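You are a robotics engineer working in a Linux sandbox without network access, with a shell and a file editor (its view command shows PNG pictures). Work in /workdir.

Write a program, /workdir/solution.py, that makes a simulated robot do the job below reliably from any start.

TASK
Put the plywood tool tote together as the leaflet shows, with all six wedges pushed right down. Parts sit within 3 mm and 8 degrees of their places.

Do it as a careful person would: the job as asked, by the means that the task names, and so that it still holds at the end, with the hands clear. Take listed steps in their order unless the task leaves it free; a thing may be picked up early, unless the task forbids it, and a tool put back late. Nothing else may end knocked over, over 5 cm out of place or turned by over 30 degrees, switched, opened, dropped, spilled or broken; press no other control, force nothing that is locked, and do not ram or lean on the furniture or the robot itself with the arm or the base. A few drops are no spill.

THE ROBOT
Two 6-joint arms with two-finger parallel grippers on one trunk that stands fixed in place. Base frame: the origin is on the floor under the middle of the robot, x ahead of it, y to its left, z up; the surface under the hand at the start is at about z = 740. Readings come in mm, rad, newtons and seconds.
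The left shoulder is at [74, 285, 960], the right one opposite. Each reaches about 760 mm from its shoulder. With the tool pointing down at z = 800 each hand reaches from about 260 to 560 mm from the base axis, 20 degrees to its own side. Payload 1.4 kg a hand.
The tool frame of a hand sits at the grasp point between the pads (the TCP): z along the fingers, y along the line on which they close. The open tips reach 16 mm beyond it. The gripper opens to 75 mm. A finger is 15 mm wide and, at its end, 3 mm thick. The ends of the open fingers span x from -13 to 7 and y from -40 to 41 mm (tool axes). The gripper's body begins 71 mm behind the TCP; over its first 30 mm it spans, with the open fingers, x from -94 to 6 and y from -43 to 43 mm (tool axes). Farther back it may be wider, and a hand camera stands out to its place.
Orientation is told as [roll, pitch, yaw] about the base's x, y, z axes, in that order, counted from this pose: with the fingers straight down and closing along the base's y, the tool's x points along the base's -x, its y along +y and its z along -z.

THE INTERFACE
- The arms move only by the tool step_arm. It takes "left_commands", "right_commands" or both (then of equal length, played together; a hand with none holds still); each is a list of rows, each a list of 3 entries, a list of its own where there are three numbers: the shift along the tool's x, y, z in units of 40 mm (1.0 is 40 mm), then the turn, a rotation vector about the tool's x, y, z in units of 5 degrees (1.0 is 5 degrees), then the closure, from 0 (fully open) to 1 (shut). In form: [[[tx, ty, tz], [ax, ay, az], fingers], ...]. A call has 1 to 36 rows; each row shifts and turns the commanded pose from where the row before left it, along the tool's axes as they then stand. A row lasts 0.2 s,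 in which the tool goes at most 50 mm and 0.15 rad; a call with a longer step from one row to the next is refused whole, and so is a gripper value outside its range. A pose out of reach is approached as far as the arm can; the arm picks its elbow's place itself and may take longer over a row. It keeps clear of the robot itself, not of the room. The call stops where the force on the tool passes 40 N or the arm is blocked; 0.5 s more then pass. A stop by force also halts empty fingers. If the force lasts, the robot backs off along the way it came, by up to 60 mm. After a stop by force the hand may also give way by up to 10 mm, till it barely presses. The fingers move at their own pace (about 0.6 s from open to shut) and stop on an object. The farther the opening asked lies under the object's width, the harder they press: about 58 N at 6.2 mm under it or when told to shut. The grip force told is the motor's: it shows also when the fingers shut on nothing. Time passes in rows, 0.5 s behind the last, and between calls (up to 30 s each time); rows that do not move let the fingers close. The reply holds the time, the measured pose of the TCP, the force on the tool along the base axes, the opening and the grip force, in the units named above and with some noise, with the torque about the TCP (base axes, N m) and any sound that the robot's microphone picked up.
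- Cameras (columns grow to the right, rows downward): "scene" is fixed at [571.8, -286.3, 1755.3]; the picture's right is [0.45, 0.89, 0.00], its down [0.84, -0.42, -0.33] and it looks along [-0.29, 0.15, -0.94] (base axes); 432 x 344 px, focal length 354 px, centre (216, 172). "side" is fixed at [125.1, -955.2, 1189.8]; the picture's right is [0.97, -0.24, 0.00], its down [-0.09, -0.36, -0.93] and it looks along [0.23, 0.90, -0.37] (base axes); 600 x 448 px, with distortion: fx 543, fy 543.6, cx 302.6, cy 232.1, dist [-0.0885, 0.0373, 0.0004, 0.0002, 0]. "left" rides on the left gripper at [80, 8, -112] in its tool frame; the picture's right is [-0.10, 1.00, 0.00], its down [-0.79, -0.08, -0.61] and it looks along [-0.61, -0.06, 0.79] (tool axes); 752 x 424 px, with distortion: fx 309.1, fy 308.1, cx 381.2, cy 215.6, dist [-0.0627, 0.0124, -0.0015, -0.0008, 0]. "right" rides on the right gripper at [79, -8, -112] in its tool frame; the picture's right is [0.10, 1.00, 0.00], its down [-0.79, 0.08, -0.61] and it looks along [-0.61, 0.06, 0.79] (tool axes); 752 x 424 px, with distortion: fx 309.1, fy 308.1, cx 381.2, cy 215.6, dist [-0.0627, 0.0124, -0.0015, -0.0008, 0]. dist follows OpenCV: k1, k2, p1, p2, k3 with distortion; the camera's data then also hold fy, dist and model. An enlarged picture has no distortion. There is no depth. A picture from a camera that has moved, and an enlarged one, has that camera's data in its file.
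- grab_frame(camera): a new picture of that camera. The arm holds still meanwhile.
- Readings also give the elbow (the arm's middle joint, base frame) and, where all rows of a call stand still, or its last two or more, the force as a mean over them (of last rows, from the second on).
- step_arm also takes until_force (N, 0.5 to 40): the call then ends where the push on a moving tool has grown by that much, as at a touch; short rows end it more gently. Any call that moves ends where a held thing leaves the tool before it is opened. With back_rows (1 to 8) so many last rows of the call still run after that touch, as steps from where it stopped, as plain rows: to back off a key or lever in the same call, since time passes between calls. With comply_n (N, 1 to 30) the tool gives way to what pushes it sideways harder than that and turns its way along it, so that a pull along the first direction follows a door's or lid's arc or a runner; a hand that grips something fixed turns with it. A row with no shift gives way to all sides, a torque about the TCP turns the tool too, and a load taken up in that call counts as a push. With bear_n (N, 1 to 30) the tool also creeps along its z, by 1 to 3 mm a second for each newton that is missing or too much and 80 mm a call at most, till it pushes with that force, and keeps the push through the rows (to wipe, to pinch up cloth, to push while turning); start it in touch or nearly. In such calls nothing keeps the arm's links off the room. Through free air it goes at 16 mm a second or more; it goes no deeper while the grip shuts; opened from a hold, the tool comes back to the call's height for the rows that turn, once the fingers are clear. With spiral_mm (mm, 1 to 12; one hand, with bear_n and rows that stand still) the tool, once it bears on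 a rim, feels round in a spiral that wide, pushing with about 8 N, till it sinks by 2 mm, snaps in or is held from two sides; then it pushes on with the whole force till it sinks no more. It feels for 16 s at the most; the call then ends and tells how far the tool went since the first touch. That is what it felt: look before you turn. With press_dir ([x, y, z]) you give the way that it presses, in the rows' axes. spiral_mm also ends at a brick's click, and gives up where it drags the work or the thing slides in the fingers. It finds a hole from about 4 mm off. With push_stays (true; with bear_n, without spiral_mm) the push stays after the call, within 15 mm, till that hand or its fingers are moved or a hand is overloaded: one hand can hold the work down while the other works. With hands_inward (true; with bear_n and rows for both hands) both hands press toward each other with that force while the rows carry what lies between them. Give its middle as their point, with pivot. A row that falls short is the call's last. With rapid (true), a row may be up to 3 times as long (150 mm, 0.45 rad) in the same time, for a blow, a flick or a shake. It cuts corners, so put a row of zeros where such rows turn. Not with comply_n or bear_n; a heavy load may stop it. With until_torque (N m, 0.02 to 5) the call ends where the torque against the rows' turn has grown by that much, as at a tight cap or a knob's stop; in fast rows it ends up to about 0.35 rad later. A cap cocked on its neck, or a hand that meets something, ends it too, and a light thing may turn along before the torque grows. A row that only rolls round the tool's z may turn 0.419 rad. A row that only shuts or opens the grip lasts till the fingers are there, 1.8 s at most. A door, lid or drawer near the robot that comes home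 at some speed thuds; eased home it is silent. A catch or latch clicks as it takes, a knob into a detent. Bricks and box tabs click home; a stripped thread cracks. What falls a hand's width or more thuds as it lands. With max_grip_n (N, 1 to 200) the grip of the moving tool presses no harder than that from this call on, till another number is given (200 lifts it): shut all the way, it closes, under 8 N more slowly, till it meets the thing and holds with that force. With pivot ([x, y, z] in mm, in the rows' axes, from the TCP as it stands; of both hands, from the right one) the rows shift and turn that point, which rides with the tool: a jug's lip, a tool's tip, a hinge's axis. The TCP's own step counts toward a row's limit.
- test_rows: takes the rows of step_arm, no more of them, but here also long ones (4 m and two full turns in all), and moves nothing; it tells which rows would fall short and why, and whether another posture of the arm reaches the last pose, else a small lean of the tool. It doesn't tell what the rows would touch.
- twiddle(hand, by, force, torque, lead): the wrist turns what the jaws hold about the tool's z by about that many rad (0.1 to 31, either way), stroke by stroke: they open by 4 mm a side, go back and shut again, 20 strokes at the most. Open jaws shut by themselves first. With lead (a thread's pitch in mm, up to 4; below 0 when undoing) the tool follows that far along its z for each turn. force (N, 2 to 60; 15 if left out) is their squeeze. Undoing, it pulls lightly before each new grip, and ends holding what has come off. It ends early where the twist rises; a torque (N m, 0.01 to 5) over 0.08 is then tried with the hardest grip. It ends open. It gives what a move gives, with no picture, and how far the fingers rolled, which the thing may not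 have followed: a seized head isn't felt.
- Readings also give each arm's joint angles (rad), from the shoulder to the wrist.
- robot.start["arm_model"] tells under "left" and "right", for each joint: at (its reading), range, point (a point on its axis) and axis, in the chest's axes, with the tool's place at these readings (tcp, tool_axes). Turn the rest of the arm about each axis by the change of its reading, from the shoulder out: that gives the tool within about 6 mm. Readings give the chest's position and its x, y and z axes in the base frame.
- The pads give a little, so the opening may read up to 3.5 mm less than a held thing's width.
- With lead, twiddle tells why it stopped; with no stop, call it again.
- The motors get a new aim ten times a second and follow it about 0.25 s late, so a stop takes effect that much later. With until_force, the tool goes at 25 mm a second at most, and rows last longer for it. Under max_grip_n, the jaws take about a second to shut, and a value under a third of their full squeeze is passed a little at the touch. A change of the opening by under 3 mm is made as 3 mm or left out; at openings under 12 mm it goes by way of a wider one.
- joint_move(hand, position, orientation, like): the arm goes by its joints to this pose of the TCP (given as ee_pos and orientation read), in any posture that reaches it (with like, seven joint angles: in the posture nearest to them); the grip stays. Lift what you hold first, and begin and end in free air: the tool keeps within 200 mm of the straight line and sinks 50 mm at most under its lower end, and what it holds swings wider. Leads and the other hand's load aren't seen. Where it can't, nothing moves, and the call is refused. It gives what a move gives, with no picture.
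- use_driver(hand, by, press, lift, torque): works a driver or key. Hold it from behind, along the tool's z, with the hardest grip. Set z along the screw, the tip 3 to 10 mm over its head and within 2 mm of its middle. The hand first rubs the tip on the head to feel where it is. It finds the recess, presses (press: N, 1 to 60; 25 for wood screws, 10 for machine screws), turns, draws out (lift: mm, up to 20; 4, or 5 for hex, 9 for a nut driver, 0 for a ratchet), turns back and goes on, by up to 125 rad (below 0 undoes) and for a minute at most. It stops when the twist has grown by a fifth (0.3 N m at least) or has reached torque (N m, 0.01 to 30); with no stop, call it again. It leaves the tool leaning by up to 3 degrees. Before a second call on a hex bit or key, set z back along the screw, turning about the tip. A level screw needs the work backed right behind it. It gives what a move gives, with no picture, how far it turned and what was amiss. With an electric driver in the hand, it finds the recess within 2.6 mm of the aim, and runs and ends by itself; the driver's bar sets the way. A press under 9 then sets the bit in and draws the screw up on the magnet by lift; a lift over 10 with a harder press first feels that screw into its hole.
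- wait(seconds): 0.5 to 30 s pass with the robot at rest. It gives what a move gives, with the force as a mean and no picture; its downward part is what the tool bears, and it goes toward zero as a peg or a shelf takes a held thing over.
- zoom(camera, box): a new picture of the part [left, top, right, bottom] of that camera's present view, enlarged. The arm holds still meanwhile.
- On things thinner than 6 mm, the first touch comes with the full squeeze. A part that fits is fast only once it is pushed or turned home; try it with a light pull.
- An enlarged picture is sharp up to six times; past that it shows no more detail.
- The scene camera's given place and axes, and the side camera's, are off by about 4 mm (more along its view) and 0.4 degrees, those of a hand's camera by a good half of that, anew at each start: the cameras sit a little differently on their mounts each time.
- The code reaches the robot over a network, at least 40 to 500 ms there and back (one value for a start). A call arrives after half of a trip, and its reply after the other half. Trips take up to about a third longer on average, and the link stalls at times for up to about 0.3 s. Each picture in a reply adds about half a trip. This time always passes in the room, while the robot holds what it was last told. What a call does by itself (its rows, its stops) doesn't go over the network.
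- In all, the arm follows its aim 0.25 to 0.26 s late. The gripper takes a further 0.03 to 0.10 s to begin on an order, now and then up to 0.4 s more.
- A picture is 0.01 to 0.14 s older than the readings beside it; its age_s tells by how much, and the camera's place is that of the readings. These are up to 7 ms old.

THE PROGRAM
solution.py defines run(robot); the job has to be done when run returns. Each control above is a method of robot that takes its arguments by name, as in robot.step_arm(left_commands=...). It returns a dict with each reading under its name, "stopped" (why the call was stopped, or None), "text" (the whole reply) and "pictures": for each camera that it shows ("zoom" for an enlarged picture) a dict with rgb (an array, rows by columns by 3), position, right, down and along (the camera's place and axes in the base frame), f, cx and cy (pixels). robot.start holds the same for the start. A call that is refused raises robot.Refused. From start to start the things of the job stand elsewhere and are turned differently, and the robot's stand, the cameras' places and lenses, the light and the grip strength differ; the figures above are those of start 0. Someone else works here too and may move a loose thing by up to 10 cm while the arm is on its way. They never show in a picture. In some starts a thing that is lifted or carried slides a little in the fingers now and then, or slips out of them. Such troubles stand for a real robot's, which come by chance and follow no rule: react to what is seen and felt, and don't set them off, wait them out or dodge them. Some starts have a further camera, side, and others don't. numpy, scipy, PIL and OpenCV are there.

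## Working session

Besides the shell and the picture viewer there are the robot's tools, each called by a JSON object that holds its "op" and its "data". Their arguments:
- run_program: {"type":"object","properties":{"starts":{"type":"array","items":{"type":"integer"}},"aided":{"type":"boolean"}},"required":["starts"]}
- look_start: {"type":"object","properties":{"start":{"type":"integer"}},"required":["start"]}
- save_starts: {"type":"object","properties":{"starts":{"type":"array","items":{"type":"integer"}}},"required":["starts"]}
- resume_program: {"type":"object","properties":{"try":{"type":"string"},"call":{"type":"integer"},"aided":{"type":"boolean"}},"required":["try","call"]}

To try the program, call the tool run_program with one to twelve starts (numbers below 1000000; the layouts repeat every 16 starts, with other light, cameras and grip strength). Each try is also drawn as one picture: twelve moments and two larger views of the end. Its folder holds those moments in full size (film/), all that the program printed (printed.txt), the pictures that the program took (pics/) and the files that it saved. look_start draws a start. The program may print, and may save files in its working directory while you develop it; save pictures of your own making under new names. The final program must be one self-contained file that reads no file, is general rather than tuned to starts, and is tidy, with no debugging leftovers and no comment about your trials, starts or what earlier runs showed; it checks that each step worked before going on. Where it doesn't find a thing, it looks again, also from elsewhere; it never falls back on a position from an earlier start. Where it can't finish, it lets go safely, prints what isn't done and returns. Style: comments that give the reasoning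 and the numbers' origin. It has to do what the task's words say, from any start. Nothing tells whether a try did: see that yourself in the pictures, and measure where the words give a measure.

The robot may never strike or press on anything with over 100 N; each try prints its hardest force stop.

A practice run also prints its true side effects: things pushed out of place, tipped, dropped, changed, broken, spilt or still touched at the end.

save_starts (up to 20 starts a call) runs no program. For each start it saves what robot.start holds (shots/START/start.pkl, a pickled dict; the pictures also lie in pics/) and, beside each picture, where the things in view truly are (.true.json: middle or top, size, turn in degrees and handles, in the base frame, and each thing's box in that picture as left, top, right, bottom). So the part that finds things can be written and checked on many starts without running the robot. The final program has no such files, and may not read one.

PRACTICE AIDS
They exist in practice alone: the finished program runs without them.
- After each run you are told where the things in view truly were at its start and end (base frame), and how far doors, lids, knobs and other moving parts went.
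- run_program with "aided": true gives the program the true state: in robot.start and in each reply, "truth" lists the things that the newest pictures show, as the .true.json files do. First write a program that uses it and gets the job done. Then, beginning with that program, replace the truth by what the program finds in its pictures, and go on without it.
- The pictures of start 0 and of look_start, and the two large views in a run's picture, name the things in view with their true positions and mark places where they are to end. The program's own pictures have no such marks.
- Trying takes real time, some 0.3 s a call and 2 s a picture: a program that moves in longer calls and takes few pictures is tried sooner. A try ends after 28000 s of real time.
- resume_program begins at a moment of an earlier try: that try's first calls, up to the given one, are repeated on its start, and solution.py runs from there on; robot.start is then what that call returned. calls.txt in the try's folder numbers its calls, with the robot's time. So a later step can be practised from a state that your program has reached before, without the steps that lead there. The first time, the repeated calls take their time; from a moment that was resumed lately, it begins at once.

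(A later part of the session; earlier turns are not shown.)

```bash
cd /workdir && cat src/k_job.py
```

```text
# ---------------------------------------------------------------------------
# Finding again what has been moved or dropped
# ---------------------------------------------------------------------------

class Finder(Worker):
    def close_views(self, points):
        """Close pictures of the points: from above, and then from each free hand."""
        yield self.picture(self.scene, points, 60)
        for arm in sorted(self.arms, key=lambda a: -a.sign * points[:, 1].mean()):
            try:
                if not arm.held:
                    self.hand_view(arm, points, 200)
                    yield self.picture(arm.camera, points, 60)
            except Trouble:
                pass

    def is_there(self, part):
        local, stands = part.local, part.parent is not None and part.parent.shape in (HOLDER, REST)
        for picture in self.close_views(apply(part.T, part.shape.outline)):
            fit = self.place([picture], part, [(local, on_table(6, 2))]) if stands else self.fit([picture])
            count, share = fit.seen(part)
            if count >= 25 and not 0.4 < share < 0.6:
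                return share > 0.5
        return True

    def find_in_seat(self, part):
        """Looks whether a part that has gone from beside an open seat has dropped into it, or part of the way."""
        seats = [seat for step in self.steps for seat in step if seat.shape is part.shape and not seat.part]
        seat = min(seats, key=lambda seat: norm(seat.at()[:3, 3] - part.T[:3, 3]), default=None)
        if seat is None or norm(seat.at()[:3, 3] - part.T[:3, 3]) > seat.depth + 40:
            return False
        way, before = seat.facing(part), part.T
        guesses = [before] + [way.at(short) for short in np.arange(0, min(seat.depth, 60), 8)]
        points = np.vstack([apply(T, part.shape.outline) for T in (before, way.at())])
        for picture in itertools.islice(self.close_views(points), 1, None):
            found = []
            for part.T in guesses:
                fit = Fit([picture], [part], self.hiders() + [part], {part: loose(1.2 + 2.5 * np.abs(way.direction()), 3)}, 3)
                if fit.agrees([part], 25, 0.65) and offsets(part, way)[0].max() < seat.depth:
                    found.append((fit.score, part.T))
            if found:
                part.T = max(found, key=lambda f: f[0])[1]
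                part.ride_on(seat.on)
                self.things.append(part)
                seat.part, seat.tries = part, 0
                return True
        part.T = before
        return False

    def resting(self, shape, T, eye):
        """The pose T, brought along the line of sight from the eye till it first touches something."""
        ray = unit(apply(T, shape.middle) - eye)
        poses = np.array([shifted(T, mm * ray) for mm in range(-180, 120, 3)])
        room = clearance(carried(poses, shape.outline), np.zeros(len(shape.outline)), self.things).min(1)
        return poses[(room < 0).argmax()]

    def fallen_poses(self, picture, part, point, reach):
        """The poses near the point at which the picture shows the part, at any slant, the best first."""
        eye, hiders = picture.camera.T[:3, 3], self.hiders()
        known = np.zeros(picture.size[::-1], np.uint8)
        pixels, _, span = Fit([picture], self.things, hiders, {}, 0)._points(picture)[:3]
        cv2.polylines(known, np.stack([pixels - span / 2, pixels + span / 2], 1).round().astype(np.int32), False, 1,
                      max(round(2 * GRID * picture.f[0] / norm(point - eye)), 1))
        found = []
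        for T in slanted_places(picture, part.shape, point, reach, known):
            for roll in [0, np.pi / 2][:1 + (part.shape is BAR)]:
                part.T = self.resting(part.shape, T @ pose(R=rot(X * roll)), eye)
                for share in (1, 0.4):
                    middle = apply(part.T, part.shape.middle)
                    basis = loose((3, 3, 15), (7, 7, 2), turn_onto(Z, eye - middle), middle - part.T[:3, 3])
                    fit = Fit([picture], [part], hiders + [part], {part: share * basis}, 2)
                say("    cand", apply(part.T, part.shape.middle).round(), part.T[:3, 1].round(2), fit.seen(part), round(fit.score))
                found += [(fit.score, part.T)] if fit.agrees([part], 60, 0.55) else []
        return [T for _, T in sorted(found, key=lambda f: -f[0])]

    def take_stock(self):
        overview = self.overview()
        for root in [self.floor, self.block, self.rest] + self.of(HOLDER):
            group = [root] + [thing for thing in self.group(root) if thing is not root]
            fit = self.fit([self.picture(self.scene, corners_of(group), 40)], {root: on_table(3, 1.5)})
            if fit.seen(*group)[0] >= 30 and not fit.agrees(group, 30, 0.5) and not fit.agrees([root], 30, 0.6):
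                near, far = around(root.T[:3, 3], 130), around(root.T[:3, 3], 300)
                turns = heading(root.T) + np.array([-70, 70]) * DEG
                views = itertools.chain([(overview, near), (overview, far)], ((p, far) for p in self.hand_views(near, 165)))
                if not any(self.spot(picture, group, area, turns) for picture, area in views):
                    raise Trouble(f"the {root.name} is not to be seen")
        for part in [thing for thing in self.things if thing in self.doubted and thing.shape in GRASPS]:
            if part is not self.floor and not any(arm.held is part for arm in self.arms) and not self.is_there(part):
                say("LOST", part.name, part.T[:3, 3].round())
                self.lose(part)
        while self.missing:
            part = self.missing[0]
            if part.shape is WEDGE:     # the search for one may have turned up another as well
                count = 7 - sum(other.shape is WEDGE for other in self.missing)
                if len(self.of(WEDGE)) < count and not self.find_in_seat(part):
                    self.find_wedges(part.T[:3, 3], count)
            elif not self.find_in_seat(part):
                self.find_on_table(part)
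            say("FOUND", self.things[-1].name, self.things[-1].T[:3, 3].round(), self.things[-1].T[2, :3].round(1))
            self.missing.pop(0)
        self.doubted = set()


# ---------------------------------------------------------------------------
# The whole job
# ---------------------------------------------------------------------------

# A smooth run takes some 40 steps; these limits only end one that gets nowhere.
MOST_STEPS, MOST_TROUBLES, MOST_IN_A_ROW, MOST_SLIDES = 200, 25, 4, 8


class Job(Finder):
    upset = 0       # steps that have gone wrong in a row
    troubles = 0    # and in all
    slides = 0      # how often the tote has been slid

    def take_next(self):
        move = self.first_move(self.tidying_move)
        if not move and self.slide_tote():
            return
        move = move or self.first_move(self.clearing_move, self.building_move)
        if not move and self.slide_tote(0.2):
            return
        if not move:
            raise Trouble(f"no hand can bring a {self.open_seats()[0].kind} to its place")
        part, seat, cost, arm, grasp, way = move
        say("=====", seat.kind, seat.at()[:3, 3].round(), "part", part.T[:3, 3].round(), arm.side, round(cost, 1), *(("left", way.left, "ask", way.cost,
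            "lean", round(angle_between((way.at() @ grasp["T"])[:3, 2], -Z) / DEG)) if way else ("PASS",)), "w", grasp["width"])
        arm.goal, arm.tries = seat, 0
        self.take(arm, part, grasp, 66 if part.parent is self.floor and part.shape is not WEDGE else 32)
        if way is None:
            self.pass_on(arm, [seat])

    def pass_on(self, arm, seats):
        """Passes the held part to the other hand, if that can bring it to one of the seats. Returns whether it has."""
        part, other = arm.held, arm.other
        meeting = part.shape is not WEDGE and seats and not other.held and self.meeting(arm, part, part.local, seats)
        if not meeting:
            return False
        q, grasp, other.goal = meeting
        say("  PASSING", forward(q, arm.foot)[0][:3, 3].round(), (q / DEG).round(), "w", grasp["width"])
        self.travel(arm, q)
        self.check_seen(self.watch(arm), [part], part.name)
        arm.busy, other.tries = True, arm.tries
        self.close_on(other, part, grasp)
        part.parent, part.local = other.hand, other.lie
        other.held, other.way_out = part, None
        self.release(arm)
        self.watch(other, slip=2)
        self.park(arm)
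        return True

    def lay_anywhere(self, arm):
        """Lowers the held part onto a clear patch of the table, as flat as may be, and lets go. It is then looked for anew."""
        part = arm.held
        spots = self.clearings(part.shape, (WEDGE_LIES if part.shape is WEDGE else LIES[part.shape])[-1:]) @ (*part.shape.middle, 1)
        hands = self.downward(900, 75)
        corners = carried(hands, apply(part.local, part.shape.corners))
        hands[:, :2, 3] = np.resize(spots, (len(hands), 4))[:, :2] - corners.mean(1)[:, :2]
        hands[:, 2, 3] = TABLE + 2 - corners[..., 2].min(1)
        wide = arm.grasp["width"] + arm.grasp["gape"]
        stages = [(hands, wide), (shifted(hands, 50 * Z), wide), (backed(hands, arm.grasp["depth"] + 15), wide)]
        costs = self.rate(arm, stages, self.obstacles(arm, other=False), 0.3) + np.ptp(corners[..., 2], axis=1) / 60
        if costs.min() == np.inf:
            raise Trouble(f"the {part.name} can't be put anywhere")
        say("LAY ANYWHERE", hands[costs.argmin()][:3, 3].round())
        self.travel(arm, arm.angles(shifted(hands[costs.argmin()], 50 * Z)))
        must(arm.line(hands[costs.argmin()], 6, 0.6))
        arm.relax()
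        self.lose(part)
        self.release(arm)
        self.take_stock()

    def set_down(self, arm):
        """Puts what the arm holds into the seat that it is meant for or, failing that, where it can be taken anew."""
        part, arm.tries = arm.held, arm.tries + 1
        if arm.tries == 3 and arm.goal.kind == "wedge":     # what it is to hold may have slid over its hole
            for seat in self.steps[4] if arm.goal.on is self.bar else self.steps[0]:
                if seat.part:
                    seat.part.home = None
        places = self.places_to_lay(part.shape)
        for seats in [[arm.goal]] * (arm.tries <= 2) + (places if arm.tries <= 3 else places[::-1]):
            seat, way = next(((seat, way) for seat in seats for way in [self.bring(arm, seat)] if way), (None, None))
            if way:
                break
            if arm.tries <= 4 and self.pass_on(arm, seats):
                return
        else:
            return self.lay_anywhere(arm)
        say("  way", way.kind, "left", way.left, "ask", way.cost)
        arm.failures.append(way.at() @ inv(part.local))     # till it has worked
        try:
            eyes = self.feed(arm, way)
            arm.failures.pop()
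        except Trouble:
            # A part that is in its joint would drag the tote along if it were drawn out; it is let go and pressed home.
            if not (arm.has_hold() and way.depth and offsets(part, way)[0].min() < way.gates[-1] - 5):
                raise
            arm.relax()
            eyes = []
        part.ride_on(way.on if way.on.shape else None)
        for other in itertools.chain(*self.steps):
            if other is seat:
                seat.part, seat.tries = part, seat.tries * (seat.part is part)
            elif other.part is part:
                other.part = None
        self.release(arm)
        right_in = self.inspect(arm, part, seat, eyes)
        self.withdraw(arm.other)
        if seat.part and right_in and not (way.left and part.shape is WEDGE):      # that one hasn't been pushed yet
            part.home = seat.facing(part).local
        if seat.kind == "block" and not right_in and offsets(part, seat.facing(part))[0].max() > 4:
            self.inspect(self.press(part, seat, 4), part, seat)

    def drive_home(self, seat):
        """Works on a part that is in its seat but not right in. If that is of no use, it is taken out again."""
        part, seat.tries = seat.part, seat.tries + 1
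        pushed_by_hand = seat.kind in ("end", "bar")
        if seat.tries > len(seat.pushes) and not pushed_by_hand:
            seat.part = None
        elif self.inspect(None if pushed_by_hand else self.press(part, seat, seat.pushes[seat.tries - 1]), part, seat):
            part.home = seat.facing(part).local
        elif pushed_by_hand:
            plan = self.plan([part], [seat], 0.6).get((part, seat))
            if plan is None:
                raise Trouble(f"the {part.name} can't be pushed right in")
            _, arm, grasp, _ = plan
            arm.goal, arm.tries = seat, 0
            self.take(arm, part, grasp, 0)

    def slide_tote(self, gain=None):
        """Slides the tote to where it suits the hands better. Returns whether there was such a move."""
        gain = gain or (2.5 if any(seat.part for seat in self.steps[0]) else 1.0)      # most is gained before the ends go on
        move = self.slides < MOST_SLIDES and self.sliding_move(gain)
        if not move:
            return False
        arm, part, grasp, goal = move
        self.slides += 1
        self.close_on(arm, part, grasp)
        grip = inv(self.floor.T) @ arm.hand.T
        stopped = arm.line(goal @ grip, 6, 0.6, 3)
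        arm.relax()
        self.floor.T = twisted(self.floor.T, difference(arm.hand.T @ inv(grip), self.floor.T) * (1, 1, 0, 0, 0, 1))
        self.release(arm)
        must(stopped)
        self.take_stock()
        return True

    def regroup(self):
        """Gets the hands out of the work and looks at the whole bench again."""
        for arm in self.arms:
            if arm.held and arm.gap < 4:
                part, arm.held = arm.held, None
                self.lose(part)
                arm.set_opening(10)     # the robot may stop one more call for what has left the fingers
            elif arm.held and not arm.has_hold():       # it has turned in the fingers, and is only laid down
                arm.grasp["width"], arm.tries = arm.gap + 1, 3
        for arm in sorted(self.arms, key=lambda a: a.held is None):
            self.withdraw(arm)
        for arm in self.arms:
            if arm.held:
                self.examine(arm)
        self.take_stock()
        if any(arm.held and arm.goal.on is self.floor for arm in self.arms):       # the grip was chosen for where the tote lay
            self.slide_tote()

    def review(self):
        """A last look at the tote from either side. Returns whether every part is still in its place."""
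        for arm in self.arms:
            points = corners_of(self.group(self.floor))
            self.hand_view(arm, points[arm.sign * (points[:, 1] - self.floor.T[1, 3]) > 0], 240)
        self.doubted &= set(self.group(self.floor))
        if self.doubted:
            say("DOUBTED", [(t.name, t.T[:3, 3].round()) for t in self.doubted])
            self.take_stock()
        return not self.open_seats()

    def step(self):
        """Does the next thing that there is to do. Returns whether the tote is finished."""
        holding = [arm for arm in self.arms if arm.held]
        unfinished = [seat for seat in self.open_seats() if seat.part]
        if not self.steps:
            self.survey()
            self.steps = self.seats()
        elif self.upset:
            self.regroup()
        elif holding:
            self.set_down(holding[0])
        elif unfinished:
            self.drive_home(unfinished[0])
        elif not self.open_seats():
            return self.review()
        elif self.doubted:
            say("DOUBTED", [(t.name, t.T[:3, 3].round()) for t in self.doubted])
            self.regroup()
        else:
            self.take_next()
        return False

    def attempt(self, action):
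        """Runs the action and notes whether it has gone wrong; a fit that breaks down counts as that, too."""
        try:
            result, self.upset = action(), 0
            return result
        except (Trouble, self.robot.Refused, ValueError) as trouble:
            say("TROUBLE", trouble)
            print(f"Hitch: {trouble}.")
            self.upset, self.troubles = self.upset + 1, self.troubles + 1
            return None

    def stand_down(self):
        """Lays down what is still held, and takes the hands away."""
        for arm in self.arms * 3:
            self.attempt(lambda: self.withdraw(arm))
            if arm.held and arm.gap > 4:
                arm.tries = max(arm.tries, 3)
                self.attempt(lambda: self.set_down(arm))
        for arm in self.arms:
            if arm.held:        # no place will take it: it is lowered onto whatever is under it
                drop = next(mm for mm in range(0, 900, 2) if clearance(
                    corners_of([arm.held])[None] - mm * Z, np.zeros(len(arm.held.shape.corners)), self.obstacles(arm)).min() < 3)
                self.attempt(lambda: arm.line(shifted(arm.hand.T, -drop * Z), 6))
                arm.held.ride_on(None)
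                arm.held = None
                self.attempt(lambda: arm.set_opening(75))
        for arm in self.arms * 2:
            self.attempt(lambda: self.park(arm, 105))

    def work(self):
        finished = False
        for _ in range(MOST_STEPS):
            finished = self.attempt(self.step)
            if finished or self.upset >= MOST_IN_A_ROW or self.troubles >= MOST_TROUBLES:
                break
        self.stand_down()
        if finished:
            print("The tote is together and all six wedges are down.")
        else:
            left = [seat.kind for step in self.steps for seat in step if not seat.is_done()]
            left = [kind for k, kind in enumerate(left) if kind != "bar" or "bar" in left[:k]]
            print("Not done: " + (", ".join(left) or "the last check" if self.steps else "the parts were not all found") + ".")


def run(robot):
    Job(robot).work()
```

```bash
cd /workdir && cat src/a_base.py src/b_shapes.py src/c_fit.py
```

```text
import itertools

import cv2
import numpy as np
from scipy.spatial import ConvexHull
from scipy.spatial.transform import Rotation

# ---------------------------------------------------------------------------
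# Poses (4 x 4 matrices; mm and rad unless a name says degrees)
# ---------------------------------------------------------------------------

X, Y, Z = np.eye(3)
DEG = np.pi / 180
TOOL_DOWN = np.diag([-1.0, 1.0, -1.0])      # tool axes at orientation [0, 0, 0]
HALF_TURN = np.diag([-1.0, -1.0, 1.0, 1.0])     # about z; it leaves every part as it is
norm, inv = np.linalg.norm, np.linalg.inv


class Trouble(Exception):
    """A step has not worked."""


def must(stopped):
    """Moves return why they were stopped, or None."""
    if stopped:
        raise Trouble(stopped)


def unit(v):
    return np.asarray(v, float) / max(norm(v), 1e-12)


def cross(a, b):
    """np.cross for the last axis, without its overhead."""
    return a[..., [1, 2, 0]] * b[..., [2, 0, 1]] - a[..., [2, 0, 1]] * b[..., [1, 2, 0]]


def rot(vector):
    return cv2.Rodrigues(np.asarray(vector, float))[0]


def rotvec(R):
    return Rotation.from_matrix(R[:3, :3]).as_rotvec()


def pose(p=(0, 0, 0), R=None):
    T = np.eye(4)
    T[:3, 3] = p
    if R is not None:
        T[:3, :3] = R
    return T


def flat_pose(x, y, z, yaw):
    return pose((x, y, z), rot(Z * yaw))


def apply(T, points):
    return np.asarray(points, float) @ T[:3, :3].T + T[:3, 3]


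def carried(T, points):
    """Points (n, m, 3) or (m, 3), taken along by each of the poses T (n, 4, 4)."""
    return points @ T[:, :3, :3].transpose(0, 2, 1) + T[:, None, :3, 3]


def shifted(T, v):
    return pose(v) @ T


def twisted(T, twist, pivot=None):
    """T shifted by twist[:3] and turned by twist[3:] about pivot (base axes)."""
    pivot = T[:3, 3] if pivot is None else pivot
    R = rot(twist[3:])
    return pose(R @ (T[:3, 3] - pivot) + pivot + twist[:3], R @ T[:3, :3])


def difference(A, B):
    """The twist that takes pose B to pose A."""
    return np.r_[A[:3, 3] - B[:3, 3], rotvec(A[:3, :3] @ B[:3, :3].T)]


def heading(T):
    return np.arctan2(T[1, 0], T[0, 0])


def angle_between(a, b):
    return np.arccos(np.clip(unit(a) @ unit(b), -1, 1))


# ---------------------------------------------------------------------------
# Solid models. Sizes were measured in enlarged pictures of the parts.
# ---------------------------------------------------------------------------

def box(x0, x1, y0, y1, z0, z1):
    return np.array(list(itertools.product((x0, x1), (y0, y1), (z0, z1))), float)


def slab(outline, thickness=9.0):
    """A convex outline in x and z, cut from the 9 mm ply."""
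    return np.array([(x, s * thickness / 2, z) for x, z in outline for s in (-1, 1)], float)


def strip(x0, x1, z0, z1):
    return box(x0, x1, -4.5, 4.5, z0, z1)


def mirrored(solids):
    """The solids and their mirror images across x = 0."""
    return solids + [s * (-1, 1, 1) for s in solids]


class Shape:
    """A union of convex solids, with points step mm apart along its outer edges, or at least
    so many on each where the short edges matter. The first solid's edges may be rounded."""

    def __init__(self, solids, step=None, rounding=0.0, least=1):
        self.solids, self.least = solids, least
        faces = [self._planes(s) for s in solids]
        most = max(len(f) for f in faces)
        self.planes = np.array([np.vstack([f] + [f[:1]] * (most - len(f))) for f in faces])
        self.corners = np.vstack(solids)
        self.low, self.high = self.corners.min(0), self.corners.max(0)
        self.middle = (self.low + self.high) / 2
        self.radius = norm(self.corners - self.middle, axis=1).max()
        self.edge = np.zeros((0, 14))
        if step:
            self.edge = np.vstack([self._edge_points(s, f, step, rounding * (s is solids[0])) for s, f in zip(solids, faces)])
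        self.outline = self.edge[np.unique((self.edge[:, :3] / 9).round(), axis=0, return_index=True)[1], :3]

    @staticmethod
    def _planes(solid):
        planes = ConvexHull(solid).equations
        return planes[np.unique(planes.round(4) + 0.0, axis=0, return_index=True)[1]]

    def _edge_points(self, solid, planes, step, rounding):
        """Rows of point, direction, the two faces' normals, length and rounding. Seams,
        where a face is covered by a neighbouring solid, are left out."""
        on = np.abs(solid @ planes[:, :3].T + planes[:, 3]) < 1e-3
        rows = [np.zeros((0, 14))]
        for i, j in itertools.combinations(range(len(planes)), 2):
            ends = solid[on[:, i] & on[:, j]]
            if len(ends) < 2:
                continue
            n1, n2 = planes[i, :3], planes[j, :3]
            along = unit(cross(n1, n2))
            a, b = ends[(ends @ along).argmin()], ends[(ends @ along).argmax()]
            if norm(b - a) < 3:
                continue
            count = max(round(norm(b - a) / step), min(self.least, round(norm(b - a) / 1.5)))
            points = a + np.outer((np.arange(count) + 0.5) / count, b - a)
            bare = np.ones(count, bool)
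            for n, other in ((n1, n2), (n2, n1)):
                bare &= self.distance(points + 0.1 * n - 0.3 * unit(other - n * (n @ other))) > 0
            rest = np.r_[along, n1, n2, norm(b - a) / count, rounding]
            rows.append(np.hstack([points[bare], np.tile(rest, (bare.sum(), 1))]))
        return np.vstack(rows)

    def _heights(self, points):
        """Height of each point over each face: faces, solids, points."""
        planes = self.planes.transpose(1, 0, 2)
        return planes[..., :3] @ points.T + planes[..., 3:]

    def distance(self, points):
        """Distance to the shape, negative inside; too small by a little near corners."""
        return self._heights(points).max(0).min(0)

    def hides(self, eye, points, margin):
        """Which points the shape, grown by margin, hides from the eye; a camera's own housing hides none."""
        a = self._heights(eye[None]) - margin
        if a.max(0).min() < 0:
            return np.zeros(len(points), bool)
        b = self._heights(points) - margin
        crossing = a / np.where(np.abs(a - b) < 1e-9, 1e-9, a - b)
        enter = np.where(a > 0, np.where(b > 0, 2.0, crossing), 0.0).max(0)
        leave = np.where((a <= 0) & (b > 0), crossing, 1.0).min(0)
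        return (enter < leave).any(0)


def pierced_tongue(y, half_width, z0, z1):
    """The last 38 mm of a tenon or of the bar: a 12.6 x 9 mm wedge hole and a
    tip with a 2 mm lead."""
    y0, y1 = y - half_width, y + half_width
    tip = np.vstack([box(122.3, 135, y0, y1, z0, z1), box(138, 138, y0 + 2, y1 - 2, z0 + 2, z1 - 2)])
    return [box(100, 109.7, y0, y1, z0, z1), box(109.7, 122.3, y0, y - 4.5, z0, z1),
            box(109.7, 122.3, y + 4.5, y1, z0, z1), tip]


TABLE = 740.0
HOLE_X = 116.0          # wedge holes, from the middle of the floor or the bar
END_X = 104.5           # middle of an end panel when it is home
TENON_Y = 30.0
SIDE_Y = 55.5
DIVIDER_X = 33.3
DECK_Z = 36.0           # top of the floor and its tenons over the table
WINDOW_Z = 126.0        # middle of the ends' windows
SHANK, HEAD = 21.0, 26.0

# The floor's frame lies on the table under its middle, x along it.
FLOOR = Shape([box(-100, 100, -60, 60, 24, 36)] + mirrored(
    [box(62, 82, -57, 57, 0, 24)] + pierced_tongue(TENON_Y, 13, 24, 36) + pierced_tongue(-TENON_Y, 13, 24, 36)), 6, 1.2)
# A panel's frame lies at the middle of its lower edge, x along that edge.
END = Shape([strip(-80, 80, 0, 23.2), strip(-16.2, 16.2, 23.2, 36.8), strip(-80, 80, 36.8, 63),
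             strip(-50.5, 50.5, 63, 90), slab([(-44, 90), (44, 90), (34.3, 117.2), (-34.3, 117.2)]),
             slab([(-28, 134.8), (28, 134.8), (24, 146), (18, 150), (-18, 150), (-24, 146)])] + mirrored(
    [strip(43.8, 80, 23.2, 36.8), strip(60.5, 80, 63, 90),
     slab([(10.8, 117.2), (34.3, 117.2), (28, 134.8), (10.8, 134.8)])]), 6)
SIDE = Shape([strip(-99.5, 99.5, 0, 27), strip(-28.3, 28.3, 27, 54)] + mirrored(
    [strip(109.5, 121, 0, 27), strip(38.3, 121, 27, 54)]), 6)
DIVIDER = Shape([strip(-50.5, 50.5, 0, 27), strip(-72, 72, 27, 54)] + mirrored([strip(60.5, 72, 0, 27)]), 6)
BAR = Shape([box(-100, 100, -10, 10, -8, 8)] + mirrored(pierced_tongue(0, 10, -8, 8)), 6, 1.2, 9)
# A wedge's frame lies under its head, x across the head's 12 mm.
WEDGE = Shape([box(-6, 6, -8, 8, 0, HEAD), box(-6, 6, -4.2, 4.2, -8.5, 0),
               np.vstack([box(-6, 6, -4.2, 4.2, -8.5, -8.5), box(-4, 4, -3, 3, -SHANK, -SHANK)])], 3, 1.1, 4)
WEIGHTS = {END: 1.0, SIDE: 0.7, DIVIDER: 0.4, BAR: 0.55, WEDGE: 0.04}      # N, by their volumes at 0.65 g/cm3
BLOCK_HOLES = 46.0 * np.arange(6) - 115
BLOCK = Shape([box(-138, 138, -20, -5, 0, 28), box(-138, 138, 5, 20, 0, 28)] +
              [box(max(x - 39, -138), x - 7, -5, 5, 0, 28) for x in BLOCK_HOLES] + [box(122, 138, -5, 5, 0, 28)], 7)
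# A holder's x runs along its panels, which stand 55 mm apart on its 9 mm base.
HOLDER = Shape([box(-135, 135, -85, 85, 0, 9)] + mirrored(
    [box(24, 36, a, b, 9, 25) for a, b in ((-83, -60), (-50, -5), (5, 50), (60, 83))]), 8)
REST = Shape([box(-90, 90, -20, 20, 0, 9)] + mirrored([box(64, 76, -20, 20, 9, 19)]), 8)
# The leaflet's board leans back toward +x from its lower edge.
LEAFLET = Shape([np.array([(x + back, y, z) for x, z in ((0, 2), (148, 271)) for y in (-210, 210) for back in (0, 3)])], 12)


class Body:
    """A shape at a pose, which may ride on another body."""

    def __init__(self, name, shape=None, T=None, parent=None, margin=-0.3):
        self.name, self.shape, self.parent, self.margin = name, shape, parent, margin
        self.local = np.eye(4) if T is None else T
        self.slack = 1.5        # mm by which its place on the table may be off
        self.home = None        # for a part of the tote, where it belongs on its parent

    @property
    def T(self):
        return self.local if self.parent is None else self.parent.T @ self.local

    @T.setter
    def T(self, T):
        self.local = T if self.parent is None else inv(self.parent.T) @ T

    def ride_on(self, parent):
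        T = self.T
        self.parent = parent
        self.T = T

    def rides_on(self, other):
        return self is other or (self.parent is not None and self.parent.rides_on(other))


# ---------------------------------------------------------------------------
# Fitting the models' edges to pictures
# ---------------------------------------------------------------------------

class Picture:
    """A picture and the body of the camera that took it; without rgb, one that is only thought of."""

    def __init__(self, data, camera):
        self.camera, self.rgb = camera, data.get("rgb")
        self.f = np.array([data["f"], data.get("fy") or data["f"]], float)
        # The given centre counts from the picture's corner, arrays from the first pixel's middle.
        self.centre = np.array([data["cx"], data["cy"]], float) - 0.5
        self.dist = np.array(data["dist"], float) if data.get("dist") is not None else np.zeros(5)
        self.size = np.array(data["size"] if self.rgb is None else self.rgb.shape[1::-1])
        if self.rgb is not None:
            # Logarithms make an edge in shadow as strong as one in the light. Shadows
            # hardly change the two colour ratios, so these count for more.
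            r, g, b = cv2.split(np.log(cv2.GaussianBlur(self.rgb.astype(np.float32), (0, 0), 0.7) + 25))
            self.tones = cv2.merge([(r + g + b) / 3, 1.2 * (r - b), 1.2 * (r - g)])

    def project(self, points):
        """Pixels and depths of points of the base frame."""
        local = apply(inv(self.camera.T), points)
        depth = local[..., 2]
        xy = np.clip(local[..., :2] / np.maximum(depth, 1.0)[..., None], -2, 2)
        x, y = xy[..., 0], xy[..., 1]
        k1, k2, p1, p2, k3 = self.dist
        r2 = x * x + y * y
        radial = 1 + r2 * (k1 + r2 * (k2 + r2 * k3))
        bent = np.stack([x * radial + 2 * p1 * x * y + p2 * (r2 + 2 * x * x),
                         y * radial + p1 * (r2 + 2 * y * y) + 2 * p2 * x * y], -1)
        return bent * self.f + self.centre, depth

    def within(self, pixels, depth, border=2):
        return (depth > 25) & (pixels > border).all(-1) & (pixels < self.size - 1 - border).all(-1)

    def rays(self, pixels):
        """Directions, in the base frame, of pixels (n, 2)."""
        K = np.array([[self.f[0], 0, self.centre[0]], [0, self.f[1], self.centre[1]], [0, 0, 1]])
        xy = cv2.undistortPoints(np.asarray(pixels, float).reshape(-1, 1, 2), K, self.dist)[:, 0]
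        return np.c_[xy, np.ones(len(xy))] @ self.camera.T[:3, :3].T

    def sample(self, image, pixels):
        pixels = pixels.astype(np.float32)
        return cv2.remap(image, pixels[..., 0], pixels[..., 1], cv2.INTER_LINEAR, borderMode=cv2.BORDER_REPLICATE)


def lens_of(data):
    return {**{key: data.get(key) for key in ("f", "fy", "cx", "cy", "dist")}, "size": data["rgb"].shape[1::-1]}


def unhidden(eye, points, bodies):
    """Which points none of the bodies hides from the eye."""
    seen = np.ones(len(points), bool)
    rays = points - eye
    lengths = norm(rays, axis=1)
    for body in bodies:
        T = body.T
        middle = apply(T, body.shape.middle) - eye
        nearest = rays * (np.clip(rays @ middle / lengths ** 2, 0, 1))[:, None]
        near = seen & (norm(nearest - middle, axis=1) < body.shape.radius + body.margin + 1)
        if near.any():
            back = inv(T)
            seen[near] = ~body.shape.hides(apply(back, eye), apply(back, points[near]), body.margin)
    return seen


def loose(shift, degrees, axes=None, pivot=(0, 0, 0)):
    """How far a pose may be off (one sigma), as columns of twists. The numbers
    hold along and about the given axes; the turns go round pivot, which is
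    told from the body's origin in base axes."""
    axes = np.eye(3) if axes is None else axes[:3, :3]
    shift, turn = np.broadcast_to(shift, 3), np.broadcast_to(degrees, 3) * DEG
    columns = [np.r_[axes[:, i] * shift[i], 0, 0, 0] for i in range(3) if shift[i]]
    columns += [turn[i] * np.r_[cross(np.asarray(pivot, float), axes[:, i]), axes[:, i]] for i in range(3) if turn[i]]
    return np.array(columns).T


def on_table(shift, degrees):
    return loose((shift, shift, 0), (0, 0, degrees))


class Fit:
    """Moves the free bodies (a dict of body: twists from loose()) till the edges
    of the shown bodies lie on edges in the pictures. Ply layers and shadows give
    false edges, so each model point keeps several candidates, and many poses
    are tried before the best few are polished."""

    PEAKS = 6           # candidate edges kept for a model point
    CLUTTER = 0.25      # strength that explains a point no better than chance
    WEIGHT = 0.25       # neighbouring points share their errors, so each counts a quarter

    def __init__(self, pictures, shown, hiding, free, tries=3):
        self.pictures, self.shown, self.hiding = pictures, shown, hiding
        self.free = sorted(free, key=lambda b: sum(b.rides_on(other) for other in free))
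        self.basis = [free[b] for b in self.free]
        self.before = [(b.local, b.T[:3, :3]) for b in self.free]
        ends = np.cumsum([0] + [b.shape[1] for b in self.basis])
        self.spans = [slice(a, b) for a, b in zip(ends, ends[1:])]
        self.size = ends[-1]
        self.random = np.random.default_rng(0)
        if tries:
            self._solve(tries)

    def undo(self):
        for body, (local, _) in zip(self.free, self.before):
            body.local = local

    def _place(self, z):
        self.undo()
        for body, basis, span in zip(self.free, self.basis, self.spans):
            body.T = twisted(body.T, basis @ z[span])

    def _points(self, picture):
        """Visible edge points: pixels, normals, lengths, errors (px, half of one being noise), derivatives, owners, places."""
        camera = picture.camera.T
        eye = camera[:3, 3]
        rows, owners = [], []
        for k, body in enumerate(self.shown):
            T, e = body.T, body.shape.edge
            to_eye = apply(inv(T), eye) - e[:, :3]
            n1, n2 = e[:, 6:9], e[:, 9:12]
            f1, f2 = (to_eye * n1).sum(1, keepdims=True), (to_eye * n2).sum(1, keepdims=True)
            # A rounded edge shows where the line of sight grazes it.
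            grazing = np.abs(f2) * n1 + np.abs(f1) * n2
            inset = e[:, 13:] * (grazing / norm(grazing, axis=1, keepdims=True) - n1 - n2)
            facing = np.maximum(f1, f2)[:, 0] > 0.03 * norm(to_eye, axis=1)
            # Real edges are some 0.2 mm vague; where a rounded one parts two faces in view, the light decides its place.
            vague = 0.2 + 0.4 * e[:, 13:] * (np.minimum(f1, f2) > 0)
            row = [apply(T, e[:, :3] + inset), e[:, 3:6] @ T[:3, :3].T * e[:, 12:13], apply(T, e[:, :3]), vague]
            rows.append(np.hstack(row)[facing])
            owners.append(np.full(facing.sum(), k))
        rows, owners = np.vstack(rows), np.concatenate(owners)
        pixels, depth = picture.project(rows[:, :3])
        span = picture.project(rows[:, :3] + rows[:, 3:6] / 2)[0] - picture.project(rows[:, :3] - rows[:, 3:6] / 2)[0]
        keep = picture.within(pixels, depth) & (norm(span, axis=1) > 1.0)
        keep[keep] = unhidden(eye, rows[keep, 6:9], self.hiding)
        points, owners, pixels, depth, span = rows[keep, :3], owners[keep], pixels[keep], depth[keep], span[keep]
        normal = span[:, ::-1] * (-1, 1) / norm(span, axis=1)[:, None]
        slope = np.stack([((picture.project(points + 0.1 * a)[0] - pixels) * normal).sum(1) * 10 for a in (X, Y, Z)], 1)
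        J = np.zeros((len(points), self.size))
        for body, basis, columns in zip(self.free, self.basis, self.spans):
            sign = np.array([b.rides_on(body) for b in self.shown], float)[owners] - picture.camera.rides_on(body)
            J[:, columns] = sign[:, None] * np.hstack([slope, cross(points - body.T[:3, 3], slope)]) @ basis
        return pixels, normal, span, np.hypot(0.5, rows[keep, 9] * picture.f[0] / depth), J, owners, points

    def _peaks(self, picture, pixels, normal, span, reach):
        """The strongest edges across each model point: offsets in pixels and strengths from 0 to 1."""
        most = int(min(max(reach.max(), self.PEAKS), 120)) + 2
        offsets = np.arange(-most - 1, most + 2)
        line = pixels[:, None] + offsets[None, :, None] * normal[:, None]
        profile = sum(picture.sample(picture.tones, line + t * span[:, None]) for t in (-0.32, -0.16, 0, 0.16, 0.32)) / 5
        step = norm(profile[:, 2:] - profile[:, :-2], axis=2)
        left, here, right = step[:, :-2], step[:, 1:-1], step[:, 2:]
        offsets = offsets[2:-2]
        peak = (here > left) & (here >= right) & (np.abs(offsets) <= reach[:, None])
        strength = np.where(peak, here ** 2 / (here ** 2 + 0.07 ** 2), 0)
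        best = np.argsort(-strength * (1 - 0.3 * np.abs(offsets) / reach[:, None]), axis=1)[:, :self.PEAKS]
        place = offsets + 0.5 * (right - left) / np.maximum(2 * here - left - right, 1e-6)
        return np.take_along_axis(place, best, 1), np.take_along_axis(strength, best, 1)

    def _measure(self, z, spread):
        """Looks for edges round the pose z, as far as a covariance of z says they may be."""
        self._place(z)
        found = []
        for picture in self.pictures:
            pixels, normal, span, fine, J, owners, points = self._points(picture)
            if len(pixels):
                doubt = np.sqrt(((J @ spread) * J).sum(1))
                place, strength = self._peaks(picture, pixels, normal, span, 3 * doubt + 4 * fine + 1)
                found.append((place + (J @ z)[:, None], strength, J, fine, doubt, owners, points))
        if not found:
            return False
        self.place, self.strength, self.J, self.fine, self.doubt, self.owners, self.points = map(np.concatenate, zip(*found))
        return True

    def _match(self, zs, width, rows=slice(None)):
        miss = (self.place[rows][None] - (zs @ self.J[rows].T)[..., None]).astype(np.float32)
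        like = self.strength[rows].astype(np.float32) * np.exp(-0.5 * (miss / width[rows, None].astype(np.float32)) ** 2)
        return miss, like

    def _score(self, zs, width, rows=slice(None), stride=1):
        like = self._match(zs, width, rows)[1].max(2)
        return self.WEIGHT * stride * np.log1p(like / self.CLUTTER).sum(1) - 0.5 * (zs ** 2).sum(1)

    def _descend(self, zs, width, steps):
        for _ in range(steps):
            miss, like = self._match(zs, width)
            total = like.sum(2) + self.CLUTTER
            weight = self.WEIGHT * (1 - self.CLUTTER / total) / width ** 2
            pull = self.WEIGHT * (like * miss).sum(2) / total / width ** 2
            H = (self.J.T * weight[:, None]) @ self.J + np.eye(self.size)
            zs = zs + np.linalg.solve(H, (pull @ self.J - zs)[..., None])[..., 0]
        return zs, H

    def _search(self, z, spread, count, keep):
        """The best distinct poses near z, from count random ones."""
        zs = z + self.random.standard_normal((count, self.size)) @ np.linalg.cholesky(spread).T * 1.2
        zs[0] = z
        stride = max(1, len(self.J) // 250)
        scores = self._score(zs, np.hypot(self.fine, 0.35 * self.doubt), slice(None, None, stride), stride)
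        scores[0] = np.inf
        zs = zs[np.argsort(-scores)]
        for share, survivors in ((0.35, 24), (0.17, 16), (0.08, 10), (0.03, 8)):
            width = np.hypot(self.fine, share * self.doubt)
            zs = self._descend(zs[:survivors], width, 3)[0]
            zs = zs[np.argsort(-self._score(zs, width))]
            moved = zs @ self.J.T / width
            zs = zs[[k for k in range(len(zs)) if all(np.abs(moved[k] - m).mean() > 0.3 for m in moved[:k])]]
        return zs[:keep]

    def _solve(self, tries):
        self.z, self.spread = np.zeros(self.size), np.eye(self.size)
        self.score, self.support, self.hits = 0.0, np.zeros(0), np.zeros(0, int)
        if not self._measure(self.z, self.spread):
            return
        first = inv((self.J.T / np.hypot(2 * self.fine, 0.2 * self.doubt) ** 2) @ self.J * 8 / len(self.J)
                              + np.eye(self.size))
        results = []
        for z in self._search(self.z, self.spread, 400, tries):
            if self._measure(z, first):
                z = self._search(z, first, 60, 1)[0]
                if self._measure(z, 1e-6 * first):
                    zs, H = self._descend(z[None], self.fine, 4)
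                    like = self._match(zs, 1.5 * self.fine)[1][0].max(1)
                    results.append((self._score(zs, self.fine)[0], zs[0], inv(H[0]), like, self.owners))
        if results:
            self.score, self.z, self.spread, self.support, self.hits = max(results, key=lambda r: r[0])
        self._place(self.z)

    def foreseen(self):
        """The covariance that the pictures would give if half of the edges in view were found."""
        H = np.eye(self.size)
        for picture in self.pictures:
            fine, J = self._points(picture)[3:5]
            H += 0.5 * self.WEIGHT * (J.T / fine ** 2) @ J
        return inv(H)

    def doubt_between(self, body, other, points, spread):
        """Covariances (n, 3, 3) of the body's place against the other's, at each of the points."""
        J = np.zeros((len(points), self.size, 3))
        for free, basis, columns in zip(self.free, self.basis, self.spans):
            moves = basis[:3].T + cross(basis[3:].T[None], (points - free.T[:3, 3])[:, None])
            J[:, columns] = (body.rides_on(free) - other.rides_on(free)) * moves
        return J.transpose(0, 2, 1) @ spread @ J

    def seen(self, *bodies):
        """How many of the bodies' edge points are in view, and the share of them that lie on an edge."""
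        theirs = self.support[np.isin(self.hits, [k for k, body in enumerate(self.shown) if body in bodies])]
        return len(theirs), float((theirs > 0.25).mean()) if len(theirs) else 0.0

    def agrees(self, bodies, least, share):
        count, found = self.seen(*bodies)
        return count >= least and found >= share
```

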